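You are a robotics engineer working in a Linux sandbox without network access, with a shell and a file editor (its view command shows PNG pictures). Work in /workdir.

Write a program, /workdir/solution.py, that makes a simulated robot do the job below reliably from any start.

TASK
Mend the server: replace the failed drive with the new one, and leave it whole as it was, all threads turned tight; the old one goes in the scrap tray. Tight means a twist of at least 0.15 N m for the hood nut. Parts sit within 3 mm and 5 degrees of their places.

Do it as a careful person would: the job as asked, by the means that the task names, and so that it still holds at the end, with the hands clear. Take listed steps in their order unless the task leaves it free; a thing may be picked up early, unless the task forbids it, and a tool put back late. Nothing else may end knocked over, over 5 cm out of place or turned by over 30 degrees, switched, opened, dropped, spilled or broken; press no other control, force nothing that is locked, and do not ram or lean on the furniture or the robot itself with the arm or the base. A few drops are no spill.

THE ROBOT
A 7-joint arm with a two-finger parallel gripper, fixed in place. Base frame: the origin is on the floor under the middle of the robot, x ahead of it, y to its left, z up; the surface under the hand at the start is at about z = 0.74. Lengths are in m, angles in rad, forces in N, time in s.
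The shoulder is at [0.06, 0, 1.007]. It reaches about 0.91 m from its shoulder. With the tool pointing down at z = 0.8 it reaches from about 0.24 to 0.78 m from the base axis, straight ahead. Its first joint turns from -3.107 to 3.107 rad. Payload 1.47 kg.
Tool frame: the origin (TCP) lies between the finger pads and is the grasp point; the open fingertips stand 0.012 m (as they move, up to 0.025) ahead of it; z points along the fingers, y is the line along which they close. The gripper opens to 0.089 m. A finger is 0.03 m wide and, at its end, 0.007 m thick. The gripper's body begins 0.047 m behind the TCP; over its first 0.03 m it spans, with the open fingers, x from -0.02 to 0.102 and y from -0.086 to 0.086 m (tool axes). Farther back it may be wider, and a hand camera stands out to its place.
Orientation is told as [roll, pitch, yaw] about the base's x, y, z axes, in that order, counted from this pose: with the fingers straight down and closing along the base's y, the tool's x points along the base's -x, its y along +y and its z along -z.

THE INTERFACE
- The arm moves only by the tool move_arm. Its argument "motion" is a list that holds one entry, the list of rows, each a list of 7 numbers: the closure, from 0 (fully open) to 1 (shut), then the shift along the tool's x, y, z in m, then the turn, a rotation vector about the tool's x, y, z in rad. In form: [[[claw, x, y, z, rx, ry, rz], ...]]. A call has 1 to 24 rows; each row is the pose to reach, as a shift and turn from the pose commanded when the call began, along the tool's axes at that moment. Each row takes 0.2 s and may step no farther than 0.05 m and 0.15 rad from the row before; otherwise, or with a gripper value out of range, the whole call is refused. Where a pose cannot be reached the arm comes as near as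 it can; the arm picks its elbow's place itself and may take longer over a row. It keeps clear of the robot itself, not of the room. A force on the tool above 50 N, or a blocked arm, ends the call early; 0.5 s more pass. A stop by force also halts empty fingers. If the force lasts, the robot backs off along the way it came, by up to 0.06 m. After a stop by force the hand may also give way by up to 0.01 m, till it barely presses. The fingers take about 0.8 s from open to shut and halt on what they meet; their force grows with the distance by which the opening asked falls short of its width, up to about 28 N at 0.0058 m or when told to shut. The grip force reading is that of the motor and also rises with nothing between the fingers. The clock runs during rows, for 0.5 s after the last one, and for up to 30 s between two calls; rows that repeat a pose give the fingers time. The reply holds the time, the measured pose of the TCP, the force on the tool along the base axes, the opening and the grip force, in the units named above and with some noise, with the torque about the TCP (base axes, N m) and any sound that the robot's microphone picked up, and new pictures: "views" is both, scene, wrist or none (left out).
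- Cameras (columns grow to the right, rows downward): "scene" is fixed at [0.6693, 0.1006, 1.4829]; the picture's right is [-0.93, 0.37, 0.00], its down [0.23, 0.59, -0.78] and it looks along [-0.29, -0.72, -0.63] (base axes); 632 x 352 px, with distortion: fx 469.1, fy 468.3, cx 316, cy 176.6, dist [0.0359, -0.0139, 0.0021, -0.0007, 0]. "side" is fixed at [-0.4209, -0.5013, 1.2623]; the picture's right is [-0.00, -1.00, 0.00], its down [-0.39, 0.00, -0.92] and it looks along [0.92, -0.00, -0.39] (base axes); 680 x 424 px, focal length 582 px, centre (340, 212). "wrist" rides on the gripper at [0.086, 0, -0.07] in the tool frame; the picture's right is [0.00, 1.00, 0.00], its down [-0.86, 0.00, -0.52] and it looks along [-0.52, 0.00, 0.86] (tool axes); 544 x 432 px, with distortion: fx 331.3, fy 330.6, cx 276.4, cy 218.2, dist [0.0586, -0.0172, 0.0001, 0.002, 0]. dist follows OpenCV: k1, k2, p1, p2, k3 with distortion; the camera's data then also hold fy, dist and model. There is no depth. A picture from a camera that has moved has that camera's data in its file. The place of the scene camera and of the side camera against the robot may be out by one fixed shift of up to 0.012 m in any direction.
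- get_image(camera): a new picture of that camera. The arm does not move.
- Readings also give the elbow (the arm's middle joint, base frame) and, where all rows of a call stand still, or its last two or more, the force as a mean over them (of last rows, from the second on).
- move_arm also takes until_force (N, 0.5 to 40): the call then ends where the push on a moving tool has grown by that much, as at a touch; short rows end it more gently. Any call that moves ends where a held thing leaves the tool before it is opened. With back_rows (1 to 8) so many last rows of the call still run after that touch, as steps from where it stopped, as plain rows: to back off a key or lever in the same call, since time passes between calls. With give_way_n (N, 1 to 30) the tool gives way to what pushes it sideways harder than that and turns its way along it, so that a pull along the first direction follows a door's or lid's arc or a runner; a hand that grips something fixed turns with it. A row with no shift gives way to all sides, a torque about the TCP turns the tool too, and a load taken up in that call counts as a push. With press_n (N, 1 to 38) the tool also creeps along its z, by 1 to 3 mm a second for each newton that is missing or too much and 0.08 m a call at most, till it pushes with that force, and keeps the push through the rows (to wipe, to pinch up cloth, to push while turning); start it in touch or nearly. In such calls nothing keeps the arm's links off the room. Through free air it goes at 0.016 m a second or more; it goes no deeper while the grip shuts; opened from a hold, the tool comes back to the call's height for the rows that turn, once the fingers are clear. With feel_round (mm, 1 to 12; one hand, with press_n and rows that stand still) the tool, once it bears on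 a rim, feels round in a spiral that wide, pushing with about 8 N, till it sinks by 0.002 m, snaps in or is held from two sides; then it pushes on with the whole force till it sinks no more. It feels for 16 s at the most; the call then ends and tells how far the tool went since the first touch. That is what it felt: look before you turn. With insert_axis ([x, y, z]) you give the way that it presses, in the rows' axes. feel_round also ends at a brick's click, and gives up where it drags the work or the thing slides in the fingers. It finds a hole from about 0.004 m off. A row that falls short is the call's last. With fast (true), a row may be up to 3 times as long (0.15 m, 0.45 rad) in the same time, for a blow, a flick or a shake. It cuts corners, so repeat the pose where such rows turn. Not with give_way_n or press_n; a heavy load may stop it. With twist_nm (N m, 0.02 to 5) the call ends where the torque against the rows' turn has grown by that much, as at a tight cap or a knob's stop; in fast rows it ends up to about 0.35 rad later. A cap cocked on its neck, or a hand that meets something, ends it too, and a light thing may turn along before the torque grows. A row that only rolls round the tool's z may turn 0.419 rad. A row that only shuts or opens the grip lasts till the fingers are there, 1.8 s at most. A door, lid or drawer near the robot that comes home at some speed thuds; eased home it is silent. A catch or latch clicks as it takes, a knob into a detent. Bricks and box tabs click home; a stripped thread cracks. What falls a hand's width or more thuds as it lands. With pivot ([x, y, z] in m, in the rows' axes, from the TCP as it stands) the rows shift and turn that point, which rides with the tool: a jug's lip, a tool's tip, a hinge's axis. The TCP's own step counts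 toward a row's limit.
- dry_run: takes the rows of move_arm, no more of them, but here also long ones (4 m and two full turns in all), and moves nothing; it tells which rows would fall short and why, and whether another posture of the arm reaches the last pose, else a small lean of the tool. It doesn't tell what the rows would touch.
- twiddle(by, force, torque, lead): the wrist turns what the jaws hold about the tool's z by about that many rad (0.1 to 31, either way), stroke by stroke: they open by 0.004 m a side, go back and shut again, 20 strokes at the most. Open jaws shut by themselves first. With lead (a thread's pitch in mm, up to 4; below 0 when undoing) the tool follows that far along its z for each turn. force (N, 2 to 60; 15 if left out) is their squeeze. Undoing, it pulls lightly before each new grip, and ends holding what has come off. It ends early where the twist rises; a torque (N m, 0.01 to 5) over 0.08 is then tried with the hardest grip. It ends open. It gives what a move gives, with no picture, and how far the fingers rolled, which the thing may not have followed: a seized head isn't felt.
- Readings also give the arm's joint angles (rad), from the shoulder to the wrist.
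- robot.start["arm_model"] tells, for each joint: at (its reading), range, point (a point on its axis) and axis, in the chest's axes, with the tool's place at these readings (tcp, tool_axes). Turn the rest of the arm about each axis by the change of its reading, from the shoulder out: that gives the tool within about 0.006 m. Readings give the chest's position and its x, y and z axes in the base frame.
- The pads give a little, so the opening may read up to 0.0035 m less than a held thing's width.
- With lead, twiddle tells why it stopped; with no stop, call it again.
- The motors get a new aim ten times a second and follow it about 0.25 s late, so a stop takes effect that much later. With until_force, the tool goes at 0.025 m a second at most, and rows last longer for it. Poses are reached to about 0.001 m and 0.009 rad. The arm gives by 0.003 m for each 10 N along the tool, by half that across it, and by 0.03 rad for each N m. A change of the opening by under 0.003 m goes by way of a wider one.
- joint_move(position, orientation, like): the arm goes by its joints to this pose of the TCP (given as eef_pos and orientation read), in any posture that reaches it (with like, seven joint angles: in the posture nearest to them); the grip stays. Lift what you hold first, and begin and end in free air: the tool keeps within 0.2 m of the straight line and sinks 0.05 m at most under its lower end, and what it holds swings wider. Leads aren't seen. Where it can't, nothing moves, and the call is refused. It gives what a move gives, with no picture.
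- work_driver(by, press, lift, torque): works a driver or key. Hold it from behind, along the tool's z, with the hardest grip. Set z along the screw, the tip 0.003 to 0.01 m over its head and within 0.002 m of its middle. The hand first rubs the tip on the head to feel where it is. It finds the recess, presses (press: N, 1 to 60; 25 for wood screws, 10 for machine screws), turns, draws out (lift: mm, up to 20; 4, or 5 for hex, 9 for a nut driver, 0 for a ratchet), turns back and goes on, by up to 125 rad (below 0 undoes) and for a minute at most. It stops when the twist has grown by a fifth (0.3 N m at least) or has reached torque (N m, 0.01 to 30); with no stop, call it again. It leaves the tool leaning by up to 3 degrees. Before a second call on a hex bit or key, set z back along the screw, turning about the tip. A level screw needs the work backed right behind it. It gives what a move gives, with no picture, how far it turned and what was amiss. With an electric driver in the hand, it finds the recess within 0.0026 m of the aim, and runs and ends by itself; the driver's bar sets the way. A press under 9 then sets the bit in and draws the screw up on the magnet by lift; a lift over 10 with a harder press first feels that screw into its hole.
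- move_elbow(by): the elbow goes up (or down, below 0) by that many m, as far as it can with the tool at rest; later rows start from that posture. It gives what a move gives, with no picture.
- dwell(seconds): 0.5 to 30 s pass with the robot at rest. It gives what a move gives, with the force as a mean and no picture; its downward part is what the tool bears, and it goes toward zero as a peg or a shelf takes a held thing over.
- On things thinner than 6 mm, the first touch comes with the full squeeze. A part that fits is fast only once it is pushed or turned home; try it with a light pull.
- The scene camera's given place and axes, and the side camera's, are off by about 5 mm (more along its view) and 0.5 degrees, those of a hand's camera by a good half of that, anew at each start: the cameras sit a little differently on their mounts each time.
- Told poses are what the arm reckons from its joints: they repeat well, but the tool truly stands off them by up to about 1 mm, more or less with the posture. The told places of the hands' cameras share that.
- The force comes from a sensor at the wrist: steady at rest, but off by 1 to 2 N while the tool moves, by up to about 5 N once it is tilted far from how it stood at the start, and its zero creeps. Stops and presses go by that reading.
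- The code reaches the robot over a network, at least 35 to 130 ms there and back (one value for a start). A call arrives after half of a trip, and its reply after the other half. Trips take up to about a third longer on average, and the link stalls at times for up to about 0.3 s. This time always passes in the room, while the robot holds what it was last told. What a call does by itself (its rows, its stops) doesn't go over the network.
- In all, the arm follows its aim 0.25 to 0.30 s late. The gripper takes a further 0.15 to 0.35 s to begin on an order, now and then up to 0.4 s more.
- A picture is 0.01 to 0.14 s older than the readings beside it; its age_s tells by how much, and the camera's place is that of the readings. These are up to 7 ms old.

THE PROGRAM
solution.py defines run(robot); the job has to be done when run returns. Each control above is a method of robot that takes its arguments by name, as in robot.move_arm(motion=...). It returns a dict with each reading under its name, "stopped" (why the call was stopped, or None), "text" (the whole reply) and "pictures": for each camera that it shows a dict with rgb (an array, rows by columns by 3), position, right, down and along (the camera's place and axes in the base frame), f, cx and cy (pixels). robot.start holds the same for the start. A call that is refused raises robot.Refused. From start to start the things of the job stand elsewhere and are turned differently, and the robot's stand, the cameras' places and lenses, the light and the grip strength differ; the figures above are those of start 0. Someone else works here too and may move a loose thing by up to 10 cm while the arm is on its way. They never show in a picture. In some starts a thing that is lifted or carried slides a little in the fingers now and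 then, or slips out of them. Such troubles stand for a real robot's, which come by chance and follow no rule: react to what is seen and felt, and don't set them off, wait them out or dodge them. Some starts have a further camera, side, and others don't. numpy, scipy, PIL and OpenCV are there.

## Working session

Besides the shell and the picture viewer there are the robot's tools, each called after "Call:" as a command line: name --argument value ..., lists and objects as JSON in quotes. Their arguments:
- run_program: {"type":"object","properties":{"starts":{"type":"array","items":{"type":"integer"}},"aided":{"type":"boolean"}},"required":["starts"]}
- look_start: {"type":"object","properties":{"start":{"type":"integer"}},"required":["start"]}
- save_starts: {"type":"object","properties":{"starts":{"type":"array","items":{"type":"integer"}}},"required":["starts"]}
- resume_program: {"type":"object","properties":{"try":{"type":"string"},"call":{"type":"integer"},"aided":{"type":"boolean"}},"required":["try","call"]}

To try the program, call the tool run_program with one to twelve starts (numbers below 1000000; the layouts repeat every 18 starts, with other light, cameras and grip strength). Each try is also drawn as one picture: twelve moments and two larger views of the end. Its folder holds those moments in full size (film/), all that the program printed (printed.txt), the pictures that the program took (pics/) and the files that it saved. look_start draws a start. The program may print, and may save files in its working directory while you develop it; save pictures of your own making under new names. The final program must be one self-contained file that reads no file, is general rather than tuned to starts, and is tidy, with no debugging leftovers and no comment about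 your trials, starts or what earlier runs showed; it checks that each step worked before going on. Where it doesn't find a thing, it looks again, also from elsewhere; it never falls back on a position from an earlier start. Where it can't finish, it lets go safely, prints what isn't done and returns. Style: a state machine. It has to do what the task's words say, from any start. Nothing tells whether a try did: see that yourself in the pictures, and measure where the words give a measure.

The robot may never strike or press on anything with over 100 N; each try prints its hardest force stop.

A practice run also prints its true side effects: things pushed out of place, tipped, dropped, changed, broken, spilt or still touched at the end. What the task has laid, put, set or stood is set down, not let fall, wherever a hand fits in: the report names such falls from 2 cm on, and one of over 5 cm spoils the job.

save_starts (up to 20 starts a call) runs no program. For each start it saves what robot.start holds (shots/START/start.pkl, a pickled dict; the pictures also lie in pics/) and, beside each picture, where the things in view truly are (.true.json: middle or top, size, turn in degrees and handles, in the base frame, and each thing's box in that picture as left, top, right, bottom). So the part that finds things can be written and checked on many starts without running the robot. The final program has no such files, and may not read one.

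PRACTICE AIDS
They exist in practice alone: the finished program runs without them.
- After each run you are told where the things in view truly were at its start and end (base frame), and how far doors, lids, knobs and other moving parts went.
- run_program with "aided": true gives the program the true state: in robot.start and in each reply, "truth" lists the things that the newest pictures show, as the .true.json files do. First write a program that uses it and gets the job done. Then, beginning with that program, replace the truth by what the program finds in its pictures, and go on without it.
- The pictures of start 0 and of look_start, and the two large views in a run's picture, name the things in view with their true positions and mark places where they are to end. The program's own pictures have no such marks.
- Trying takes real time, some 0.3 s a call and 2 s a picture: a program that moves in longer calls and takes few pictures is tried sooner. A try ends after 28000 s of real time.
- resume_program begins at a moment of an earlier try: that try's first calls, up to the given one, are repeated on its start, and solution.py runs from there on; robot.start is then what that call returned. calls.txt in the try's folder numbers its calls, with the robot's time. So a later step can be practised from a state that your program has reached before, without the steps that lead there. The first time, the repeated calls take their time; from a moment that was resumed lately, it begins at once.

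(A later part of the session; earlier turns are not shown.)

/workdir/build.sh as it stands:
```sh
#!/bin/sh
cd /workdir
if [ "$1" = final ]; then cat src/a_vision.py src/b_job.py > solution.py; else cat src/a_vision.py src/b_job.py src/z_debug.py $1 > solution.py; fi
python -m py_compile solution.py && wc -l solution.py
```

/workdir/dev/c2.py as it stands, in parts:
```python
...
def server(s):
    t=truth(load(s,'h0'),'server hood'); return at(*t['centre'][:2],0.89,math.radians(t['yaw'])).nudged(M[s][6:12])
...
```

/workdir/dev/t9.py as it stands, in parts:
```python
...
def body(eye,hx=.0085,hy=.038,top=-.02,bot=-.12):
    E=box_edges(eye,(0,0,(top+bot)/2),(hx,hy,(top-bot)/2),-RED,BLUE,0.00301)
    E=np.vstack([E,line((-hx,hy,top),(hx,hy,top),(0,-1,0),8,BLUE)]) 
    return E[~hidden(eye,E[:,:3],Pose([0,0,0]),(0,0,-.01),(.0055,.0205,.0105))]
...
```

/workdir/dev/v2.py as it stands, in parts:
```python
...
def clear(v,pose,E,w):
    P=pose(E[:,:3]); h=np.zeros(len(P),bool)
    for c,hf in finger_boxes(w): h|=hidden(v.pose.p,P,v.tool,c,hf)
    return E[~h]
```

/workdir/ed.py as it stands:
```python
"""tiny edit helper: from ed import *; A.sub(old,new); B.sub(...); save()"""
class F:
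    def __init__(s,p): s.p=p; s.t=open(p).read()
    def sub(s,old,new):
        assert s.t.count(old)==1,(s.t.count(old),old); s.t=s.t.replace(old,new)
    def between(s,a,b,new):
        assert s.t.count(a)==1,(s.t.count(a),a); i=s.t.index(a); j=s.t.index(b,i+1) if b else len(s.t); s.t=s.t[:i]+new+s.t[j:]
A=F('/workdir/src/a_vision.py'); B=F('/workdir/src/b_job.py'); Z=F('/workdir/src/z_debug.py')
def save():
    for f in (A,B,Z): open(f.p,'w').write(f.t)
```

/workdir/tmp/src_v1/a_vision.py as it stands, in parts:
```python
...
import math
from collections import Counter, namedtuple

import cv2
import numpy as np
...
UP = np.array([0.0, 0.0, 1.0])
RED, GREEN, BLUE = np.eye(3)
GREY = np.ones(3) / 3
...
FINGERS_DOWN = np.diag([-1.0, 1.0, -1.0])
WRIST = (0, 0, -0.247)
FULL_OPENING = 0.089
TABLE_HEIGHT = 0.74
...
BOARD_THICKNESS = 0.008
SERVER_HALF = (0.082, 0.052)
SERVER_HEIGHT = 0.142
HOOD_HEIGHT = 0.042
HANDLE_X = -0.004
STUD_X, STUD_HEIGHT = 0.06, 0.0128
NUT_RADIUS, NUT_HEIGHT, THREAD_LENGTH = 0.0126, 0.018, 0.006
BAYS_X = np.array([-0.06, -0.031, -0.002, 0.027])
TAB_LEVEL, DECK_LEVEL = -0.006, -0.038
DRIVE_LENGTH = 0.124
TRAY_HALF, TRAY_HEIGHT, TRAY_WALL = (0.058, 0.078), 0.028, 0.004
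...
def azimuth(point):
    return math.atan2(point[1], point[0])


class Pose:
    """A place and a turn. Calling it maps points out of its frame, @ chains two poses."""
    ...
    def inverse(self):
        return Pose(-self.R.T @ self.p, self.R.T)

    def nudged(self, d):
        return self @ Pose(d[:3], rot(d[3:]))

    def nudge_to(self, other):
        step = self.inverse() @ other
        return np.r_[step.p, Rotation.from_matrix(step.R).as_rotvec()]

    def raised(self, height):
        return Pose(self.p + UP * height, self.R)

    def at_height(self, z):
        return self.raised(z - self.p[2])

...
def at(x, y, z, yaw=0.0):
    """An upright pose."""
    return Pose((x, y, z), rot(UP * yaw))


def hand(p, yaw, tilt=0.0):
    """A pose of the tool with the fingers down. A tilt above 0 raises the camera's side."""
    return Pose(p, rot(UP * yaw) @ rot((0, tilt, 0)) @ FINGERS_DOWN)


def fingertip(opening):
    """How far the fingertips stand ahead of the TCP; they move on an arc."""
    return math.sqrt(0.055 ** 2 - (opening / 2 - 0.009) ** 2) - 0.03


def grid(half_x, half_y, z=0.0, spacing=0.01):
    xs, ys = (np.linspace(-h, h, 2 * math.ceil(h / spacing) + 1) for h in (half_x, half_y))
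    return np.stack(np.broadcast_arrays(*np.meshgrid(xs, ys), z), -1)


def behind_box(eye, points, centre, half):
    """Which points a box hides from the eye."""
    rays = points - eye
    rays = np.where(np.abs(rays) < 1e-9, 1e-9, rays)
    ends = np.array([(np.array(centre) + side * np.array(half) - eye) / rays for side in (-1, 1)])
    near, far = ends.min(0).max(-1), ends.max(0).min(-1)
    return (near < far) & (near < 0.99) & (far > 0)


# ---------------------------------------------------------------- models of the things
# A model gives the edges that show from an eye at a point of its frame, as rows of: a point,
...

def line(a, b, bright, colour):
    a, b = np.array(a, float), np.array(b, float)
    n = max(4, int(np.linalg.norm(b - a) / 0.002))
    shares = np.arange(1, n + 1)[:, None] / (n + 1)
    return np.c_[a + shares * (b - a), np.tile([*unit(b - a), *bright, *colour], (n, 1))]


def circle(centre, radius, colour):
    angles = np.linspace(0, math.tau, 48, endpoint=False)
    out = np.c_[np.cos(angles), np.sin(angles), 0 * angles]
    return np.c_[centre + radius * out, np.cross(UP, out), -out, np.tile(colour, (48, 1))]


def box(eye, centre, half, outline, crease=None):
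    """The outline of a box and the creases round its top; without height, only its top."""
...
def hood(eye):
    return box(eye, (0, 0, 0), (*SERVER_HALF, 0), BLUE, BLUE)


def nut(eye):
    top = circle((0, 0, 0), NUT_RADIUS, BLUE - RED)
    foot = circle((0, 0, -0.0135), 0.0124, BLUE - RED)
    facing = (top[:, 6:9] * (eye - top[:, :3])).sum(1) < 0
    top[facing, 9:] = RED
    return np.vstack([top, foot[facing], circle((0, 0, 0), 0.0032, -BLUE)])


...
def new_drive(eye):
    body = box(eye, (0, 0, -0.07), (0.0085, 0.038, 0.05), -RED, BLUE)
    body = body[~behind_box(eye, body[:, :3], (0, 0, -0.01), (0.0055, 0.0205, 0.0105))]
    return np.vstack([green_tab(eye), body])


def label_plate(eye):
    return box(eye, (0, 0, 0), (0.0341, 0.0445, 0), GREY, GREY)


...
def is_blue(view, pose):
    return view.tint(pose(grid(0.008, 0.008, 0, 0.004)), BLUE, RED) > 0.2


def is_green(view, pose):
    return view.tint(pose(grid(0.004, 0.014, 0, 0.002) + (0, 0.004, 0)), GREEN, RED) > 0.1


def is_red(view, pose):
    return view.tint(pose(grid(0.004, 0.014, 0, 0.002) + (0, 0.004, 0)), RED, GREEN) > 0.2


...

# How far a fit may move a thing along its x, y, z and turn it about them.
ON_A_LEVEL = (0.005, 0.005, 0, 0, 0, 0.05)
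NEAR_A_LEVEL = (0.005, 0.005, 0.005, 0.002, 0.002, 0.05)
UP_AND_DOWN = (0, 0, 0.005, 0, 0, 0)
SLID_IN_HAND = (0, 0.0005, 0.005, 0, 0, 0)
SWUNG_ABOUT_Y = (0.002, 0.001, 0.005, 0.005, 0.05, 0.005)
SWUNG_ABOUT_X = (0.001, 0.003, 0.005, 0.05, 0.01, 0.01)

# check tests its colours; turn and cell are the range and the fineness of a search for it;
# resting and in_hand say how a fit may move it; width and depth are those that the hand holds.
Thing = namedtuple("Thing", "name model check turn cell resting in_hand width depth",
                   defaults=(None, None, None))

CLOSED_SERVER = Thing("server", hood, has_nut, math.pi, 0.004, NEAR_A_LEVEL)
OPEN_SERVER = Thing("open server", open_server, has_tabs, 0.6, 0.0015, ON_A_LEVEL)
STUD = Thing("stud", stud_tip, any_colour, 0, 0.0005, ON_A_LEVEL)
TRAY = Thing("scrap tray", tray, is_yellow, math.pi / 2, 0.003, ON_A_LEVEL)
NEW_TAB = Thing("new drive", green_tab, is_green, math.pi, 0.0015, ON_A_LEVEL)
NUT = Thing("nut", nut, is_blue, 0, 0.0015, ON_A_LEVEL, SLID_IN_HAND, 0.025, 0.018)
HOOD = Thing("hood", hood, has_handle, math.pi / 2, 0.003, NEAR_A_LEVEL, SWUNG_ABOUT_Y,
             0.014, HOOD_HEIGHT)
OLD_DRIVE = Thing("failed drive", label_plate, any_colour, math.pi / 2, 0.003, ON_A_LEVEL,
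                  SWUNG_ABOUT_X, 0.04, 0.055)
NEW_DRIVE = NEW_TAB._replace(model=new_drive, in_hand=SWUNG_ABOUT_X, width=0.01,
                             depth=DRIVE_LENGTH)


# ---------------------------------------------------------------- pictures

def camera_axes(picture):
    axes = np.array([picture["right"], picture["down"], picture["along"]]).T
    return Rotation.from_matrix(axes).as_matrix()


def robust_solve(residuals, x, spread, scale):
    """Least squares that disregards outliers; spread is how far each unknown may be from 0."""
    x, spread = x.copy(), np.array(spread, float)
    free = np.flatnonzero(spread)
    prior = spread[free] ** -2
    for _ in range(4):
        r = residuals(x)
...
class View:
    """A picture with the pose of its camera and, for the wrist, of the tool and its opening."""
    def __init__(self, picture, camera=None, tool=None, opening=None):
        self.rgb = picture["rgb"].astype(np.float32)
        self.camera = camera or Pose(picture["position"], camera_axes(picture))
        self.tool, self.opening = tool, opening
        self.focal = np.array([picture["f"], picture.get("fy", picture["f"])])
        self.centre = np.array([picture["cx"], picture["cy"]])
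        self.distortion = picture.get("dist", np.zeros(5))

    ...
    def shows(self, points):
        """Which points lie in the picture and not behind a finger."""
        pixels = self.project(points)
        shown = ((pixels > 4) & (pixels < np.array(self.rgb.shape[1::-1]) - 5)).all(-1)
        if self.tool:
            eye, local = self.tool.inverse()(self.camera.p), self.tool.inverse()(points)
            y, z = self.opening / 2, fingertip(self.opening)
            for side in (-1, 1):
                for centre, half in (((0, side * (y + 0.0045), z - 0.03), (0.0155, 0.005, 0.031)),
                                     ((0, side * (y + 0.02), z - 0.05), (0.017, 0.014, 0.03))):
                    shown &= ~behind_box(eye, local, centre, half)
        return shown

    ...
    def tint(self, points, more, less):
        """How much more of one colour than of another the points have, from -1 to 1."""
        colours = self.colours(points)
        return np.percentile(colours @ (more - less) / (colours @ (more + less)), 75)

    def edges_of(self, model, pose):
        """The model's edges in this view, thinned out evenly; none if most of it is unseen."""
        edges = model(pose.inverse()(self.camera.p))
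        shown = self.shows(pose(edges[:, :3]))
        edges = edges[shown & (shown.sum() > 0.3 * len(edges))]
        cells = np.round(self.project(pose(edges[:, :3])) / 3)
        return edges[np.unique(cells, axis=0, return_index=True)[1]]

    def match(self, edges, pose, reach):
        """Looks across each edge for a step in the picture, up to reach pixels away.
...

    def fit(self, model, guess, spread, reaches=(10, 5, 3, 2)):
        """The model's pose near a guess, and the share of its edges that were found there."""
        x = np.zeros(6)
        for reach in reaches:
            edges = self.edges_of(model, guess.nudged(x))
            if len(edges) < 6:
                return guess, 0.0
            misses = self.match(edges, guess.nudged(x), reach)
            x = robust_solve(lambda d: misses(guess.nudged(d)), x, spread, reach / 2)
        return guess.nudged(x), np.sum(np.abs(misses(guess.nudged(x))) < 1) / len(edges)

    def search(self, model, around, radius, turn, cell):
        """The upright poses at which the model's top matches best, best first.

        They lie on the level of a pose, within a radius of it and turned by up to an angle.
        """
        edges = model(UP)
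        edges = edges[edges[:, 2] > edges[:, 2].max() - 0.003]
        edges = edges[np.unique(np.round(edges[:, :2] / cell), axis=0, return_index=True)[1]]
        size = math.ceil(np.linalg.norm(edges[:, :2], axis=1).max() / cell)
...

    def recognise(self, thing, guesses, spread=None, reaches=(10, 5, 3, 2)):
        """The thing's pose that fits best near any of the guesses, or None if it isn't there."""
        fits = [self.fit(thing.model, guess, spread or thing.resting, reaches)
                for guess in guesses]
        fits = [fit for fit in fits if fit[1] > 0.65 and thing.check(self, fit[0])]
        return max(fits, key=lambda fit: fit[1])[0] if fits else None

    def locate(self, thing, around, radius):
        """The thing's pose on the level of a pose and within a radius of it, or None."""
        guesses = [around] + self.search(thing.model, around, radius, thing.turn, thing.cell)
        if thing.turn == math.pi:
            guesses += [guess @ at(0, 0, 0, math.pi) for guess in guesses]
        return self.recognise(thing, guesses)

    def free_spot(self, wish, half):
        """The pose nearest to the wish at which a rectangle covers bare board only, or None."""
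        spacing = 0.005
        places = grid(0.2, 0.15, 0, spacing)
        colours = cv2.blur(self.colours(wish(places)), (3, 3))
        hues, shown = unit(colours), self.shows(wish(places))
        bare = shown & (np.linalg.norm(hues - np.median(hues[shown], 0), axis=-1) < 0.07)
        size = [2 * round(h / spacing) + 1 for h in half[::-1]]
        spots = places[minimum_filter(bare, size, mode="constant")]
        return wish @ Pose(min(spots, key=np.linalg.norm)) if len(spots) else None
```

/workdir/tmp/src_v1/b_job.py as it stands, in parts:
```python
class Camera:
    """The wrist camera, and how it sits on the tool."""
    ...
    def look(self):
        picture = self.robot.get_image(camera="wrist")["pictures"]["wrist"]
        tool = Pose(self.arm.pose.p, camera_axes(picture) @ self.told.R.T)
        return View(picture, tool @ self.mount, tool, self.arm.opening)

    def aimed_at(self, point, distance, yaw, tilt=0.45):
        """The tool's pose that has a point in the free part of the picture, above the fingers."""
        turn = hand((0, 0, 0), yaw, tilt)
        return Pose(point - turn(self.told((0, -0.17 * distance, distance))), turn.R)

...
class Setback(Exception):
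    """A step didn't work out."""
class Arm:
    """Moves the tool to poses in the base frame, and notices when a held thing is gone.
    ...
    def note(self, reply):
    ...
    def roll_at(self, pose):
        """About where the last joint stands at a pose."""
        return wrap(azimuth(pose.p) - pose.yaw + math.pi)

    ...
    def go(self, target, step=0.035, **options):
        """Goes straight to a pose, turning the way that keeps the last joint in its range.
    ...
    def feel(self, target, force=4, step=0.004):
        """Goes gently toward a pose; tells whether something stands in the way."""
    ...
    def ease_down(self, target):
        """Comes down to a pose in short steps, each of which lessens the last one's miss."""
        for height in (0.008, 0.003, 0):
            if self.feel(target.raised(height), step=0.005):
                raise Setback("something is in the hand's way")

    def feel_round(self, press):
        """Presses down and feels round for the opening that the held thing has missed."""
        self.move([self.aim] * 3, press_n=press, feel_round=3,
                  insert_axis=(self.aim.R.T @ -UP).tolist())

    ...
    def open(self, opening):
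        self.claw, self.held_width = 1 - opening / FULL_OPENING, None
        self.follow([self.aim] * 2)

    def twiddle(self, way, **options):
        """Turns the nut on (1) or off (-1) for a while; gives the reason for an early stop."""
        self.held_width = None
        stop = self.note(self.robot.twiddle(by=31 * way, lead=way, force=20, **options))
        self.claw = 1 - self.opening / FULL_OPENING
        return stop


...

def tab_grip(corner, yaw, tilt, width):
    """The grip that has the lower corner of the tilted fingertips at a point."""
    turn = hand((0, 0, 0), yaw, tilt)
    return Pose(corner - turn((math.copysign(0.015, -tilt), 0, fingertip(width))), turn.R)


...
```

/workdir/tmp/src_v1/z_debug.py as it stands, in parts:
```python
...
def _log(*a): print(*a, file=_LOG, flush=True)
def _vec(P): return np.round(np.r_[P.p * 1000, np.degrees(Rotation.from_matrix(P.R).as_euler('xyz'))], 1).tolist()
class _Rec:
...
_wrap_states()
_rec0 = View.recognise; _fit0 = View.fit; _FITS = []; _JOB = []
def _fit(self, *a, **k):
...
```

View /workdir/tmp/a.png

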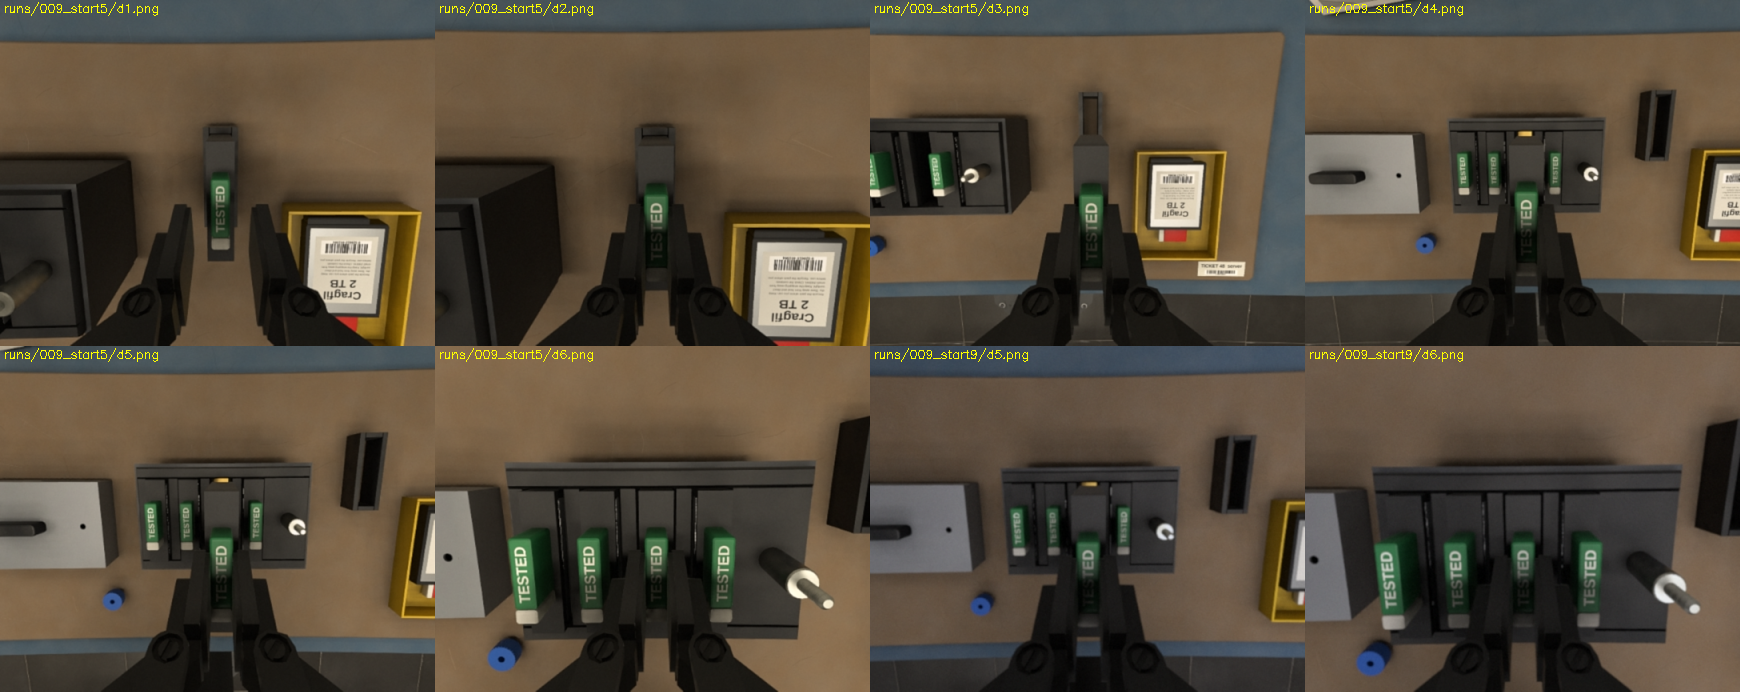

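```bash
cd /workdir && python - <<'E'
from ed import *
A.sub('from collections import Counter, namedtuple\n','from collections import Counter, namedtuple\nfrom dataclasses import dataclass\n')
A.sub('WRIST = (0, 0, -0.247)\n','SHOULDER = np.array([0.06, 0.0, 1.007])\nWRIST = (0, 0, -0.247)\n')
A.between('def behind_box','# ---------------------------------------------------------------- models','''def block(half_x, half_y, top, bottom, x=0.0, y=0.0):
    """A box as its centre and its half sizes."""
    return np.array([(x, y, (top + bottom) / 2), (half_x, half_y, abs(top - bottom) / 2)])


def points_in(blocks):
    return np.vstack([(centre + grid(half[0], half[1], z)).reshape(-1, 3)
                      for centre, half in blocks
                      for z in np.linspace(-half[2], half[2], math.ceil(half[2] / 0.005) + 1)])


def gaps(points, blocks):
    """How far each point is outside the nearest of the blocks."""
    return np.min([(np.abs(points - centre) - half).max(-1) for centre, half in blocks], 0)


def hidden(eye, points, blocks):
    """Which points any of the blocks hides from the eye."""
    rays = points - eye
    rays = np.where(np.abs(rays) < 1e-9, 1e-9, rays)
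    ends = np.array([[(centre + side * half - eye) / rays for centre, half in blocks]
                     for side in (-1, 1)])
    near, far = ends.min(0).max(-1), ends.max(0).min(-1)
    return ((near < far) & (near < 0.99) & (far > 0)).any(0)


def finger_blocks(opening):
    y, z = opening / 2, fingertip(opening)
    return [part for side in (-1, 1)
            for part in (block(0.015, 0.004, z, z - 0.06, y=side * (y + 0.004)),
                         block(0.017, 0.012, z - 0.022, z - 0.08, y=side * (y + 0.02)))]


def body_blocks(opening):
    """The gripper's body, the wrist and the camera."""
    return [block(0.02, 0.05 + 0.4 * opening, -0.047, -0.08),
            block(0.05, 0.05, -0.08, -0.25, -0.008), block(0.02, 0.016, -0.062, -0.1, 0.085)]


''')
A.sub('''def nut(eye):''','''def loose_hood(eye):
    return np.vstack([hood(eye), circle((STUD_X, 0, 0), 0.0034, -BLUE)])


def nut(eye):''')
A.sub('''    body = body[~behind_box(eye, body[:, :3], (0, 0, -0.01), (0.0055, 0.0205, 0.0105))]
''','''    body = body[~hidden(eye, body[:, :3], [block(0.0055, 0.0205, 0.0005, -0.02)])]
''')
A.sub('''    return box(eye, (0, 0, 0), (0.0341, 0.0445, 0), GREY, GREY)
''','''    edges = box(UP, (0, 0, 0), (0.0341, 0.0445, 0), GREY)
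    for columns in np.split(edges[:, :9], 3, axis=1):
        columns[:] = columns @ LABEL.R.T
    edges[:, :3] += LABEL.p
    return edges[:len(edges) * (eye[0] < -0.02)]
''')
A.sub('''def line(a, b, bright''','''LABEL = Pose((-0.0085, 0, -0.0695), [[0, 0, -1], [1, 0, 0], [0, -1, 0]])


def line(a, b, bright''')
A.sub('''    return view.tint(pose(grid(0.008, 0.008, 0, 0.004)), BLUE, RED) > 0.2''','''    return view.tint(pose(grid(0.008, 0.008, -0.006, 0.004)), BLUE, RED) > 0.08''')
A.between('# How far a fit may move','# ---------------------------------------------------------------- pictures','''# How far a fit may move a thing along its x, y, z and turn it about them.
ON_A_LEVEL = (0.005, 0.005, 0, 0, 0, 0.05)
NEAR_A_LEVEL = (0.005, 0.005, 0.005, 0.002, 0.002, 0.05)
ANY_WAY = (0.005, 0.005, 0.005, 0.05, 0.05, 0.05)
UP_AND_DOWN = (0, 0, 0.005, 0, 0, 0)
SLID = (0.0001, 0.0005, 0.005, 0, 0, 0)
SWUNG_ABOUT_Y = (0.002, 0.001, 0.005, 0.005, 0.05, 0.005)
SWUNG_ABOUT_X = (0.001, 0.003, 0.005, 0.05, 0.01, 0.01)


@dataclass(eq=False)
class Thing:
    name: str
    model: callable
    check: callable             # tests its colours
    blocks: list                # its shape, to keep the hand off it
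    cell: float = 0.0015        # how finely it is searched for
    turn: float = math.pi       # by how much it can turn before it looks the same
    resting: tuple = ON_A_LEVEL


BODY = block(*SERVER_HALF, TAB_LEVEL, -SERVER_HEIGHT)
HOOD_BLOCKS = [block(*SERVER_HALF, 0, -HOOD_HEIGHT), block(0.025, 0.007, 0.022, 0, HANDLE_X)]
DRIVE_BLOCKS = [block(0.005, 0.02, 0, -0.02), block(0.0085, 0.038, -0.02, -DRIVE_LENGTH)]
TRAY_BLOCKS = [wall for side in (-1, 1) for wall in (
    block(0.002, TRAY_HALF[1], 0, -TRAY_HEIGHT, x=side * (TRAY_HALF[0] - 0.002)),
    block(TRAY_HALF[0], 0.002, 0, -TRAY_HEIGHT, y=side * (TRAY_HALF[1] - 0.002)))]
FIXTURES = [BODY, block(0.007, 0.007, STUD_HEIGHT, -0.01, STUD_X),
            block(0.4, 0.1, 0.12, -SERVER_HEIGHT, y=0.27),
            block(0.6, 0.4, -SERVER_HEIGHT - 0.003, -0.3)]

CLOSED_SERVER = Thing("server", hood, has_nut, [BODY], 0.004, resting=NEAR_A_LEVEL)
OPEN_SERVER = Thing("open server", open_server, has_tabs, [BODY], turn=0.6)
STUD = Thing("stud", stud_tip, any_colour, [], 0.0005, 0)
TRAY = Thing("scrap tray", tray, is_yellow, TRAY_BLOCKS, 0.003, math.pi / 2)
NUT = Thing("nut", nut, is_blue, [block(NUT_RADIUS, NUT_RADIUS, 0, -NUT_HEIGHT)], turn=0)
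HOOD = Thing("hood", loose_hood, has_handle, HOOD_BLOCKS, 0.003, math.pi / 2, NEAR_A_LEVEL)
OLD_DRIVE = Thing("failed drive", label_plate, any_colour, DRIVE_BLOCKS, 0.003)
NEW_DRIVE = Thing("new drive", green_tab, is_green, DRIVE_BLOCKS)


''')
A.between('''            y, z = self.opening / 2, fingertip(self.opening)
            for side''','        return shown','''            shown &= ~hidden(eye, local, finger_blocks(self.opening + 0.0))
''')
A.sub('self.opening + 0.0','self.opening')
A.between('    def fit(self, model','    def search(','')
A.between('    def recognise(self','    def free_spot','''    def locate(self, thing, around, radius, turn=math.pi):
        """The thing's pose on the level of a pose and within a radius of it, or None."""
        turn = min(turn, thing.turn)
        guesses = [around] + self.search(thing.model, around, radius, turn, thing.cell)
        if turn == math.pi:
            guesses += [guess @ at(0, 0, 0, math.pi) for guess in guesses]
        return recognise([self], thing, guesses, thing.resting)

''')
A.t+='''

def fit(views, model, guess, spread, reaches=(10, 5, 3, 2)):
    """The model's pose near a guess, and the share of its edges that the views show there."""
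    x = np.zeros(6)
    for reach in reaches:
        pose = guess.nudged(x)
        edges = [view.edges_of(model, pose) for view in views]
        if min(map(len, edges)) < 6:
            return guess, 0.0
        parts = [view.match(seen, pose, reach) for view, seen in zip(views, edges)]

        def misses(nudge):
            return np.concatenate([part(guess.nudged(nudge)) for part in parts])

        x = robust_solve(misses, x, spread, reach / 2)
    return guess.nudged(x), np.sum(np.abs(misses(x)) < 1) / sum(map(len, edges))


def recognise(views, thing, guesses, spread):
    """The thing's pose that fits best near any of the guesses, or None if it isn't there."""
    fits = [fit(views, thing.model, guess, spread) for guess in guesses]
    fits = [(pose, share) for pose, share in fits if share > 0.6 and thing.check(views[0], pose)]
    return max(fits, key=lambda found: found[1])[0] if fits else None
'''
B.between('def tab_grip',None,'''Grip = namedtuple("Grip", "tool width model play")
Grip.__doc__ = """The tool's pose in a thing's frame, the width between the fingers, the model
that shows from there, and how the thing can move in the fingers."""


def corner_at(corner, yaw, tilt, width):
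    """The tool's pose that has the lower corner of the tilted fingertips at a point."""
    turn = hand((0, 0, 0), yaw, tilt)
    return Pose(corner - turn((-0.015 * np.sign(tilt), 0, fingertip(width))), turn.R)


FACING = -math.pi / 2
NUT_GRIPS = [Grip(hand((0, 0, 0.009), FACING + k * math.pi / 6), 0.025, nut, SLID)
             for k in sorted(range(-5, 7), key=abs)]
HOOD_GRIPS = [Grip(hand((HANDLE_X, 0, 0.027), yaw), 0.014, loose_hood, SWUNG_ABOUT_Y)
              for yaw in (math.pi, 0)]
PULLING_GRIP = Grip(corner_at((-0.009, 0, -0.018), 0, -math.radians(30), 0.04), 0.04,
                    label_plate, SWUNG_ABOUT_Y)
FITTING_GRIP = Grip(corner_at((0, -0.014, -0.018), FACING, math.radians(20), 0.01), 0.01,
                    new_drive, SWUNG_ABOUT_X)
FOOT = (0, 0, -DRIVE_LENGTH)
TIGHTENING_TORQUE = 0.25
MOST_SETBACKS = 5

Step = namedtuple("Step", "next if_empty_handed aim")
STEPS = {
    "find_server": Step("calibrate", "find_server", "find the server"),
    "calibrate": Step("survey", "find_server", "measure the server"),
    "survey": Step("unscrew_nut", "survey", "find the tray and the new drive"),
    "unscrew_nut": Step("park_nut", "unscrew_nut", "unscrew the hood nut"),
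    "park_nut": Step("lift_hood", "unscrew_nut", "put the nut aside"),
    "lift_hood": Step("park_hood", "lift_hood", "lift the hood off"),
    "park_hood": Step("pull_old_drive", "lift_hood", "put the hood aside"),
    "pull_old_drive": Step("scrap_old_drive", "pull_old_drive", "pull the failed drive"),
    "scrap_old_drive": Step("fetch_new_drive", "pull_old_drive", "lay it in the scrap tray"),
    "fetch_new_drive": Step("insert_new_drive", "fetch_new_drive", "fetch the new drive"),
    "insert_new_drive": Step("press_new_drive", "fetch_new_drive", "put it in the empty bay"),
    "press_new_drive": Step("fetch_hood", "press_new_drive", "press it home"),
    "fetch_hood": Step("fit_hood", "fetch_hood", "fetch the hood"),
    "fit_hood": Step("fetch_nut", "fetch_hood", "put the hood back on"),
    "fetch_nut": Step("start_nut", "fetch_nut", "fetch the nut"),
    "start_nut": Step("tighten_nut", "fetch_nut", "set it on the stud"),
    "tighten_nut": Step(None, "fetch_nut", "turn it tight"),
}


class Job:
    """The state machine. Each state is a method that checks its own work; it may name the
    state to go to in place of the next one, or raise a Setback."""

    def __init__(self, robot):
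        self.robot, self.arm = robot, Arm(robot)
        self.camera = Camera(robot, self.arm)
        self.server = self.bay = self.spot = None
        self.places, self.lost = {}, set()
        self.thing = self.grip = self.held = None

    def run(self):
        state, setbacks = "find_server", Counter()
        while state:
            try:
                state = getattr(self, state)() or STEPS[state].next
            except (Setback, self.robot.Refused) as trouble:
                print(f"Trying to {STEPS[state].aim}: {trouble}")
                setbacks[state] += 1
                if self.thing and not self.arm.held_width:
                    self.note_loss()
                if setbacks[state] >= MOST_SETBACKS:
                    break
                if not self.thing:
                    state = STEPS[state].if_empty_handed
        self.withdraw()
        left = list(STEPS)[list(STEPS).index(state):] if state else []
        print("Not done: " + "; ".join(STEPS[s].aim for s in left) if left else "Job done.")

    # -- getting about

    @property
    def board(self):
        return self.server.raised(-SERVER_HEIGHT)

    @property
    def stud(self):
        return self.server @ at(STUD_X, 0, 0)

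    def clear_height(self):
        """The TCP's height at which the hand and what it holds pass over everything."""
        hang = 0.03
        if self.thing:
            lowest = self.held_pose()(points_in(self.thing.blocks))[:, 2].min()
            hang = max(hang, self.arm.pose.p[2] - lowest)
        return self.server.p[2] + 0.035 + hang

    def rise(self, step=0.02):
        if self.arm.pose.p[2] < self.clear_height() - 0.005:
            self.arm.go(self.arm.aim.at_height(self.clear_height()), step)

    def travel(self, target):
        self.rise()
        if abs(self.arm.joints[2]) > (1.3 if self.thing else 0.7):
            self.arm.go(self.arm.aim.at_height(max(self.arm.aim.p[2], self.clear_height() + 0.05)))
            self.arm.swing(self.arm.aim)
        above = target.at_height(max(target.p[2], self.clear_height()))
        if self.arm.go(above) or (above.p[2] > target.p[2] + 0.001 and self.arm.go(target)):
            raise Setback("the arm was stopped on its way")

    def room(self, tool, opening, thing):
        """How much room the hand has at a pose, the thing apart: 0 for none, 1 for enough."""
        if np.linalg.norm(tool(WRIST) - SHOULDER) > 0.7 or abs(self.arm.roll_at(tool)) > 2.8:
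            return -math.inf
        obstacles = [(self.server, FIXTURES)] + [
            (pose, other.blocks) for other, pose in self.places.items()
            if other is not thing and other not in self.lost]
        parts = (points_in(finger_blocks(opening)), 0.004), (points_in(body_blocks(opening)), 0.015)
        return min(1, *(gaps((pose.inverse() @ tool)(points), blocks).min() / enough
                        for pose, blocks in obstacles for points, enough in parts))

    # -- looking

    def look_at(self, pose, distance, tilt=0.45):
        """Looks down on a pose, at less of a tilt where the wrist would be near the shoulder."""
        for lean in np.linspace(tilt, 0, 5):
            stance = self.camera.aimed_at(pose.p, distance, self.server.yaw + FACING, lean)
            if np.linalg.norm(stance(WRIST)[:2]) > 0.38:
                break
        self.travel(stance)
        return self.camera.look()

    def find(self, thing):
        """Where a thing is. A lost one is looked for where it was, also from other sides."""
        place = self.places[thing]
        if thing not in self.lost:
            return place
        for x, y, distance in ((0, 0, 0.3), (-0.1, -0.05, 0.36), (0.1, -0.05, 0.36)):
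            view = self.look_at(Pose(place.p + self.server.R @ (x, y, 0)), distance)
            pose = view.locate(thing, place, 0.2)
            if pose:
                self.places[thing] = pose
                self.lost.remove(thing)
                return pose
        raise Setback(f"the {thing.name} isn't to be seen")

    def confirm(self, thing, within):
        """Sees that a thing is within so much of its known place; gives the view."""
        view, place = self.camera.look(), self.places[thing]
        pose = view.locate(thing, place, 0.11, turn=0.5)
        if not pose:
            self.lost.add(thing)
            raise Setback(f"the {thing.name} isn't where it should be")
        self.places[thing] = pose
        if np.linalg.norm(pose.p - place.p) > within:
            raise Setback(f"the {thing.name} has moved")
        return view

    def find_open_server(self):
        for x, distance in ((0, 0.22), (-0.03, 0.3), (0.03, 0.36)):
            view = self.look_at(self.server @ at(x, 0, 0), distance, math.radians(20))
            pose = view.locate(OPEN_SERVER, self.server, 0.11)
            if pose:
                self.server = pose
                return view
        raise Setback("the server's bays aren't to be seen")

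    def find_spot(self, wish, half):
        for distance in (0.36, 0.45):
            spot = self.look_at(wish, distance).free_spot(wish, half)
            if spot:
                return spot
        raise Setback("there is no free place on the board")

    def held_pose(self):
        return self.arm.pose @ self.held

    def see_held(self):
        """Measures how the held thing has slid or swung in the fingers, and gives its pose."""
        view, fits = self.camera.look(), []
        pivot = Pose((0, 0, 0.015))
        for swing in sorted(np.arange(-0.8, 0.81, 0.1), key=abs):
            held = pivot.nudged((0, 0, 0, 0, swing, 0)) @ pivot.inverse() @ self.held
            fits += [fit([view], self.grip.model, (view.tool @ held).raised(-slide), self.grip.play)
                     for slide in (0, 0.004, 0.008, 0.012)]
            pose, share = max(fits, key=lambda found: found[1])
            if share > 0.7 or self.grip.play is SLID:
                break
        if share > 0.55:
            self.held = view.tool.inverse() @ pose
        return self.held_pose()

    # -- handling

    def reach_for(self, thing, grips):
        """Brings the open fingers round a thing, in the first grip for which there is room."""
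        pose = self.find(thing)
        rooms = [self.room(pose @ grip.tool, grip.width + 0.015, thing) for grip in grips]
        if max(rooms) <= 0:
            raise Setback(f"there is no room to grip the {thing.name}")
        grip = grips[np.argmax(rooms)]
        self.rise()
        self.arm.open(grip.width + 0.015)
        self.travel((pose @ grip.tool).raised(0.07))
        views = [self.confirm(thing, 0.012)]
        self.arm.go((self.places[thing] @ grip.tool).raised(0.06))
        self.arm.ease_down(self.places[thing] @ grip.tool)
        views.append(self.confirm(thing, 0.003))
        self.places[thing] = fit(views, thing.model, self.places[thing], NEAR_A_LEVEL)[0]
        return grip

    def take(self, thing, grip):
        self.thing, self.grip = thing, grip
        self.held = self.arm.pose.inverse() @ self.places[thing]
        self.arm.grip(grip.width)

    def let_go(self, clearance=0.015):
        self.places[self.thing], self.thing = self.held_pose(), None
        self.arm.open(self.grip.width + clearance)

    def note_loss(self):
        self.lost.add(self.thing)
        self.let_go()

    def set_down(self, targets):
        """Stands the held thing on the board at the first target with room for the hand."""
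        thing = self.thing
        target = max(targets, key=lambda pose: self.room(pose @ self.held.inverse(),
                                                         self.grip.width + 0.015, thing))
        self.travel(target.raised(0.05) @ self.held.inverse())
        self.see_held()
        self.arm.feel(target.raised(0.012) @ self.held.inverse(), step=0.005)
        self.arm.feel(target.raised(-0.006) @ self.held.inverse(), step=0.002)
        if abs(self.see_held().p[2] - target.p[2]) > 0.004:
            raise Setback(f"the {thing.name} doesn't reach the board")
        self.let_go()
        self.rise()
        self.places[thing] = target
        self.confirm(thing, 0.11)

    def seat(self, target, catch, force):
        """Lowers the held thing into its place, at whose mouth it may catch that high above."""
        self.arm.ease_down(target.raised(catch + 0.002) @ self.held.inverse())
        self.arm.feel(target.raised(-0.006) @ self.held.inverse(), force, step=0.002)
        if self.see_held().p[2] - target.p[2] > catch / 2:
            self.arm.feel_round(10)
            if self.see_held().p[2] - target.p[2] > catch / 2:
                raise Setback(f"the {self.thing.name} doesn't go into its place")

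    def withdraw(self):
        """Puts back what the hand still holds, and takes the hand clear."""
        if not self.server:
            return
        try:
            if self.thing:
                target = self.places[self.thing] @ self.held.inverse()
                self.travel(target.at_height(self.clear_height()))
                self.arm.feel(target.raised(-0.003))
        except (Setback, self.robot.Refused) as trouble:
            print(f"Trying to put the {self.thing.name} back: {trouble}")
        self.arm.open(min(self.arm.opening + 0.015, FULL_OPENING))
        self.arm.go(self.arm.aim.at_height(max(self.arm.aim.p[2], self.server.p[2] + 0.15)))

    # -- the states

    def find_server(self):
        level = at(0, 0, TABLE_HEIGHT + BOARD_THICKNESS + SERVER_HEIGHT)
        fixed = [View(p) for name, p in self.robot.start["pictures"].items() if name != "wrist"]
        places = [pose.p for view in fixed if (pose := view.locate(CLOSED_SERVER, level, 0.8))]
        scene = fixed[0].camera
        centre = scene.p + scene.R[:, 2] * (TABLE_HEIGHT - scene.p[2]) / scene.R[2, 2]
        places += [(level @ at(0, 0, 0, azimuth(centre) + turn))((0.6, 0, 0))
                   for turn in (0, 0.5, -0.5)]
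        for place in places:
            self.arm.swing(self.camera.aimed_at(place, 0.38, azimuth(-place)))
            self.server = self.camera.look().locate(CLOSED_SERVER, Pose(place), 0.3)
            if self.server:
                return
        raise Setback("the server isn't to be seen")

    def calibrate(self):
        overview = self.camera.aimed_at((0, 0, 0), 0.3, FACING)
        sightings = []
        for stance in (overview, hand((0, -0.05, 0.11), 0), hand((STUD_X, 0, 0.09), FACING),
                       hand((0, -0.05, 0.11), math.pi)):
            self.travel(self.server @ stance)
            view = self.camera.look()
            pose = view.locate(CLOSED_SERVER, self.server, 0.03)
            if not pose:
                raise Setback("the hood isn't where it was seen")
            sightings.append((view, pose))
        self.server, miss = self.camera.calibrate(sightings, self.server)
        if miss > 0.5:
            raise Setback("the views of the hood don't agree")
        self.places = {NUT: self.stud.raised(NUT_HEIGHT), HOOD: self.server,
                       TRAY: self.board @ at(0.27, 0, TRAY_HEIGHT),
                       NEW_DRIVE: self.board @ at(0.18, 0, DRIVE_LENGTH)}
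        self.lost = {TRAY, NEW_DRIVE}

    def survey(self):
        self.find(NEW_DRIVE)
        self.find(TRAY)

    def unscrew_nut(self):
        self.spot = self.find_spot(self.board @ at(0.15, -0.11, 0), (0.035, 0.035))
        grip = self.reach_for(NUT, NUT_GRIPS)
        for _ in range(6):
            if "come off" in self.arm.twiddle(-1):
                break
            self.arm.go(hand((*self.places[NUT].p[:2], self.arm.pose.p[2]), self.arm.pose.yaw))
        else:
            raise Setback("the nut doesn't come off")
        self.places[NUT] = self.arm.pose @ grip.tool.inverse()
        self.take(NUT, grip)
        self.rise(0.01)

    def park_nut(self):
        turns = sorted(np.arange(-6, 6) * math.pi / 6, key=abs)
        self.set_down([at(*self.spot.raised(NUT_HEIGHT).p, self.held_pose().yaw + turn)
                       for turn in turns])

    def lift_hood(self):
        self.spot = self.find_spot(self.board @ at(-0.22, -0.02, 0), (0.1, 0.07))
        self.take(HOOD, self.reach_for(HOOD, HOOD_GRIPS))
        self.rise(0.01)

    def park_hood(self):
        self.set_down([self.spot.raised(HOOD_HEIGHT)])

    def pull_old_drive(self):
        view = self.find_open_server()
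        bays = [at(x, 0, TAB_LEVEL) for x in BAYS_X]
        failed = [bay for bay in bays if is_red(view, self.server @ bay)]
        if len(failed) != 1:
            raise Setback("no drive has the red tab of a failed one")
        self.bay = failed[0]
        drive = self.places[OLD_DRIVE] = self.server @ self.bay
        self.arm.open(0.055)
        self.travel((drive @ PULLING_GRIP.tool).raised(0.06))
        self.arm.ease_down(drive @ PULLING_GRIP.tool)
        self.take(OLD_DRIVE, PULLING_GRIP)
        self.arm.go(self.arm.aim.raised(0.01), 0.002)
        self.rise(0.01)

    def scrap_old_drive(self):
        self.see_held()
        place = self.find(TRAY)
        if (place.R.T @ place.p)[1] < 0:
            place = place @ at(0, 0, 0, math.pi)
        floor = place @ at(0, 0, TRAY_WALL - TRAY_HEIGHT)
        turn = hand((0, 0, 0), place.yaw + FACING, math.radians(48))

        def above(height):
            return Pose(floor((0, 0.066, height)) - (turn @ self.held)(FOOT), turn.R)

        self.travel(above(0.06))
        self.see_held()
        self.arm.feel(above(0.02), 3, 0.005)
        self.arm.feel(above(-0.003), 3, 0.002)
        if self.held_pose()(FOOT)[2] - floor.p[2] > 0.02:
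            raise Setback("the drive doesn't reach the tray's floor")
        self.let_go()
        self.arm.go(self.arm.aim.nudged((0, 0, -0.05, 0, 0, 0)).raised(0.05), 0.015)

    def fetch_new_drive(self):
        self.take(NEW_DRIVE, self.reach_for(NEW_DRIVE, [FITTING_GRIP]))
        self.rise(0.008)
        self.see_held()

    def insert_new_drive(self):
        catch = DRIVE_LENGTH - TAB_LEVEL + DECK_LEVEL
        self.travel((self.server @ self.bay @ self.held.inverse()).at_height(self.clear_height()))
        self.server = self.camera.look().locate(OPEN_SERVER, self.server, 0.11) or self.server
        target = self.server @ self.bay
        self.travel(target.raised(catch + 0.03) @ self.held.inverse())
        self.arm.ease_down(target.raised(catch + 0.002) @ self.held.inverse())
        self.arm.feel(target.raised(0.006) @ self.held.inverse(), 5)
        if self.held_pose().p[2] - target.p[2] > 0.025:
            raise Setback("the drive doesn't go into its bay")
        self.arm.go(self.arm.aim.raised(-0.014), 0.001, until_force=12)
        self.let_go(0.008)

    def press_new_drive(self):
        tab = self.server @ self.bay
        self.rise()
        self.arm.open(0.0)
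        press = tab @ hand((0, 0, fingertip(0)), FACING)
        self.travel(press.raised(0.03))
        self.arm.feel(press.raised(0.004))
        self.arm.go(press.raised(-0.008), 0.001, until_force=10)
        height = self.arm.pose.p[2] - press.p[2]
        self.rise()
        self.arm.open(0.03)
        view = self.find_open_server()
        if abs(height) > 0.004 or not is_green(view, self.server @ self.bay):
            raise Setback("the new drive isn't level with the others")

    def fetch_hood(self):
        self.take(HOOD, self.reach_for(HOOD, HOOD_GRIPS))
        self.rise(0.015)

    def fit_hood(self):
        self.travel(self.server.raised(0.06) @ self.held.inverse())
        self.see_held()
        self.seat(self.server, 0.017, 5)
        self.let_go()
        self.rise()
        self.places[HOOD] = self.server
        self.confirm(HOOD, 0.003)

    def fetch_nut(self):
        self.take(NUT, self.reach_for(NUT, NUT_GRIPS))
        self.rise(0.015)

    def start_nut(self):
        self.travel(self.stud.raised(0.09) @ NUT_GRIPS[0].tool)
        self.see_held()
        self.places[STUD] = self.stud.raised(STUD_HEIGHT)
        self.confirm(STUD, 0.003)
        target = self.places[STUD].raised(THREAD_LENGTH + NUT_HEIGHT - STUD_HEIGHT)
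        self.seat(at(*target.p, self.held_pose().yaw), STUD_HEIGHT - THREAD_LENGTH, 4)

    def tighten_nut(self):
        tip, self.thing = self.places[STUD], None
        for _ in range(6):
            if "torque asked" in self.arm.twiddle(1, torque=TIGHTENING_TORQUE):
                break
            self.arm.go(hand((*tip.p[:2], self.server.p[2] + 0.03), self.arm.pose.yaw))
        else:
            raise Setback("the nut doesn't come tight")
        self.arm.open(0.042)
        self.travel(self.stud.raised(0.07) @ NUT_GRIPS[0].tool)
        seated = tip.raised(NUT_HEIGHT - STUD_HEIGHT)
        pose = recognise([self.camera.look()], NUT, [seated], UP_AND_DOWN)
        if not pose or abs(pose.p[2] - seated.p[2]) > 0.002:
            raise Setback("the nut isn't down on the hood")


def run(robot):
    Job(robot).run()
''')
B.sub('''        self.places[STUD] = self.stud.raised(STUD_HEIGHT)
        self.confirm(STUD, 0.003)
        target = self.places[STUD].raised''','''        self.tip = self.camera.look().locate(STUD, self.stud.raised(STUD_HEIGHT), 0.003)
        if not self.tip:
            raise Setback("the stud isn't to be seen")
        target = self.tip.raised''')
B.sub('tip, self.thing = self.places[STUD], None','tip, self.thing = self.tip, None')
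B.sub('self.server = self.bay = self.spot = None','self.server = self.bay = self.spot = self.tip = None')
Z.between('_rec0 = View.recognise','_cal0 =','''_rec0 = recognise; _fit0 = fit; _FITS = []; _JOB = []
def fit(*a, **k):
    r = _fit0(*a, **k); _FITS.append(r); return r
def recognise(views, thing, *a, **k):
    _FITS.clear(); P = _rec0(views, thing, *a, **k); S = _JOB[0].server
    q = [f[1] for f in _FITS if f[0] is P]
    other = max([0] + [f[1] for f in _FITS if P is None or np.linalg.norm(f[0].p - P.p) > 0.002 or (thing.turn and np.linalg.norm(f[0].nudge_to(P)[3:]) > 0.1)])
    _log('   see', thing.name, 'NONE' if P is None else '%.2f %s' % (q[0], _vec(S.inverse() @ P if S else P)), 'other %.2f' % other)
    return P
_held0 = Job.see_held
def _held(self, *a):
    _FITS.clear(); P = _held0(self, *a)
    _log('   held', self.thing.name, '%.2f' % max(f[1] for f in _FITS), _vec(self.server.inverse() @ P), 'slip', _vec(self.grip.tool.inverse().inverse() @ self.held)); return P
Job.see_held = _held
_take0 = Job.take
def _take(self, thing, grip):
    _log('   take', thing.name, _vec(self.server.inverse() @ self.places[thing]), 'off', _vec(grip.tool @ self.arm.pose.inverse() @ self.places[thing])); _take0(self, thing, grip)
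Job.take = _take
''')
Z.sub("self.grip.tool.inverse().inverse() @","self.grip.tool @")
save()
E
./build.sh
```

```text
1145 solution.py
```

```bash
cd /workdir && cat > tmp/inject.py <<'E'

# ---- injected drops: _PLAN maps a state name to the carried distance at which the fingers open
_PLAN = {}; _CUR = {'state': None, 'dist': 0.0}
_move0 = Arm.move
def _move(self, poses, **o):
    job = _JOB[0]
    if not self.held_width: _CUR['dist'] = 0.0
    key = job.thing and (job.thing.name, 'back' if (job.thing in (NUT, HOOD) and job.bay) else 'out')
    if key in _PLAN and self.held_width and 'press_n' not in o:
        P = np.array([self.aim.p] + [p.p for p in poses]); d = _CUR['dist'] + np.cumsum(np.linalg.norm(np.diff(P, axis=0), axis=1))
        if d[-1] > _PLAN[key]:
            k = int(np.argmax(d > _PLAN[key])); _log('   INJECT', key, round(_PLAN.pop(key), 3), _vec(job.server.inverse() @ poses[k] @ job.held))
            c = 1 - (self.held_width + 0.007) / FULL_OPENING
            rows = [[c if i >= max(k - 1, 0) else self.claw, *self.aim.nudge_to(p).tolist()] for i, p in enumerate(poses[:k + 3])]
            self.robot.move_arm(motion=[rows]); 
            return self.note(self.robot.move_arm(motion=[[[1.0, 0, 0, 0, 0, 0, 0]] * 3]))
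        _CUR['dist'] = d[-1]
    return _move0(self, poses, **o)
Arm.move = _move
def _truth(job, names):
    for t in _REC[-1][2].get('truth', []):
        if t['name'] in names:
            c = job.server.inverse()(t['centre'])
            if t['name'] == 'drive' and abs(c[1]) < 0.003 and abs(c[2] + 0.068) < 0.003: continue
            _log('   TRUTH', t['name'], np.round(c * 1000).tolist(), 'yaw', round(t['yaw'] - math.degrees(job.server.yaw)), 'tilt', t.get('tilt'))
def _rng(robot): return np.random.default_rng(int(robot.start['pictures']['wrist']['rgb'].astype(np.int64).sum()))
_LEN = {'nut': .33, 'hood': .45, 'failed drive': .66, 'new drive': .42}
E
cat > tmp/exp_drop.py <<'E'
def run(robot):
    job = Job(_Rec(robot)); _JOB.append(job); rng = _rng(robot)
    for k in (('nut', 'out'), ('failed drive', 'out'), ('new drive', 'out'), ('hood', 'back')): _PLAN[k] = rng.uniform(0.05, _LEN[k[0]] * 0.85)
    try:
        for s in ('find_server', 'calibrate', 'survey'): getattr(job, s)()
        for states in (('unscrew_nut', 'park_nut'), ('lift_hood', 'park_hood'), ('pull_old_drive', 'scrap_old_drive'), ('fetch_new_drive', 'insert_new_drive'), ('fetch_hood', 'fit_hood')):
            for attempt in range(3):
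                try:
                    for s in states: getattr(job, s)()
                    break
                except Setback as e:
                    if job.thing and not job.arm.held_width:
                        th = job.thing; job.note_loss(); p = job.places[th].p
                        _log('   DROPPED', th.name)
                        for dx in (0, -0.06, 0.06):
                            job.look_at(at(*p[:2], job.board.p[2] + 0.06) .nudged((0, 0, 0, 0, 0, job.server.yaw)) @ at(dx, -abs(dx) / 2, 0), 0.3)
                            if dx == 0: _truth(job, {'nut': ['hood nut'], 'hood': ['server hood'], 'failed drive': ['failed drive'], 'new drive': ['drive']}[th.name])
                        if states[0] != 'lift_hood': break
    except Exception: _log(_tb.format_exc()); print(_tb.format_exc()[-1200:])
    finally: _pk.dump(_REC, open('rec.pkl', 'wb'))
E
./build.sh "tmp/inject.py tmp/exp_drop.py"
```

```text
1192 solution.py
```

Call:
run_program --starts '[13,14]' --aided true

```text
start 13: the program ran to its end; ended at 355 s after 122 calls; force stops 0; side effects: failed drive was dropped, not set down; picture: runs/014_start13/film.png
truly, at the start (base frame, m): server hood middle [0.477, -0.406, 0.879], turned -135.0 degrees; drive middle [0.385, -0.554, 0.81], turned -135.0 degrees; hood nut middle [0.434, -0.448, 0.899], turned -135.0 degrees; scrap tray top [0.222, -0.561, 0.752], turned -45.0 degrees; scrap tray middle [0.222, -0.561, 0.762], turned -45.0 degrees; server middle [0.477, -0.406, 0.825], turned -135.0 degrees
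truly, at the end (base frame, m): server hood middle [0.622, -0.237, 0.779], turned -134.0 degrees; drive middle [0.519, -0.364, 0.822], turned -135.0 degrees; drive middle [0.498, -0.384, 0.822], turned -135.0 degrees; drive middle [0.384, -0.554, 0.81], turned -135.0 degrees; drive middle [0.457, -0.425, 0.822], turned -135.0 degrees; hood nut middle [0.375, -0.471, 0.757], turned 20.0 degrees; failed drive middle [0.258, -0.372, 0.756], turned -67.0 degrees; scrap tray top [0.222, -0.561, 0.752], turned -45.0 degrees; server middle [0.476, -0.406, 0.825], turned -135.0 degrees; brown work board middle [0.462, -0.392, 0.761], turned -135.0 degrees

start 14: the program ran to its end; ended at 378 s after 126 calls; force stops 0; side effects: failed drive was dropped, not set down; picture: runs/014_start14/film.png
truly, at the start (base frame, m): server hood middle [0.406, -0.406, 0.879], turned -135.0 degrees; drive middle [0.314, -0.554, 0.81], turned -135.0 degrees; hood nut middle [0.363, -0.448, 0.899], turned -135.0 degrees; scrap tray top [0.151, -0.561, 0.752], turned -45.0 degrees; server middle [0.406, -0.406, 0.825], turned -135.0 degrees; brown work board middle [0.392, -0.392, 0.761], turned -135.0 degrees; scrap tray middle [0.151, -0.561, 0.762], turned -45.0 degrees
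truly, at the end (base frame, m): server hood middle [0.546, -0.236, 0.779], turned -137.0 degrees; drive middle [0.448, -0.363, 0.822], turned -135.0 degrees; drive middle [0.428, -0.384, 0.822], turned -135.0 degrees; drive middle [0.436, -0.381, 0.893], turned -17.0 degrees; drive middle [0.387, -0.425, 0.822], turned -135.0 degrees; hood nut middle [0.22, -0.505, 0.761], turned -9.0 degrees; failed drive middle [0.407, -0.404, 0.822], turned -135.0 degrees; scrap tray top [0.151, -0.561, 0.752], turned -45.0 degrees; server middle [0.406, -0.406, 0.825], turned -135.0 degrees; brown work board middle [0.392, -0.392, 0.761], turned -135.0 degrees
```

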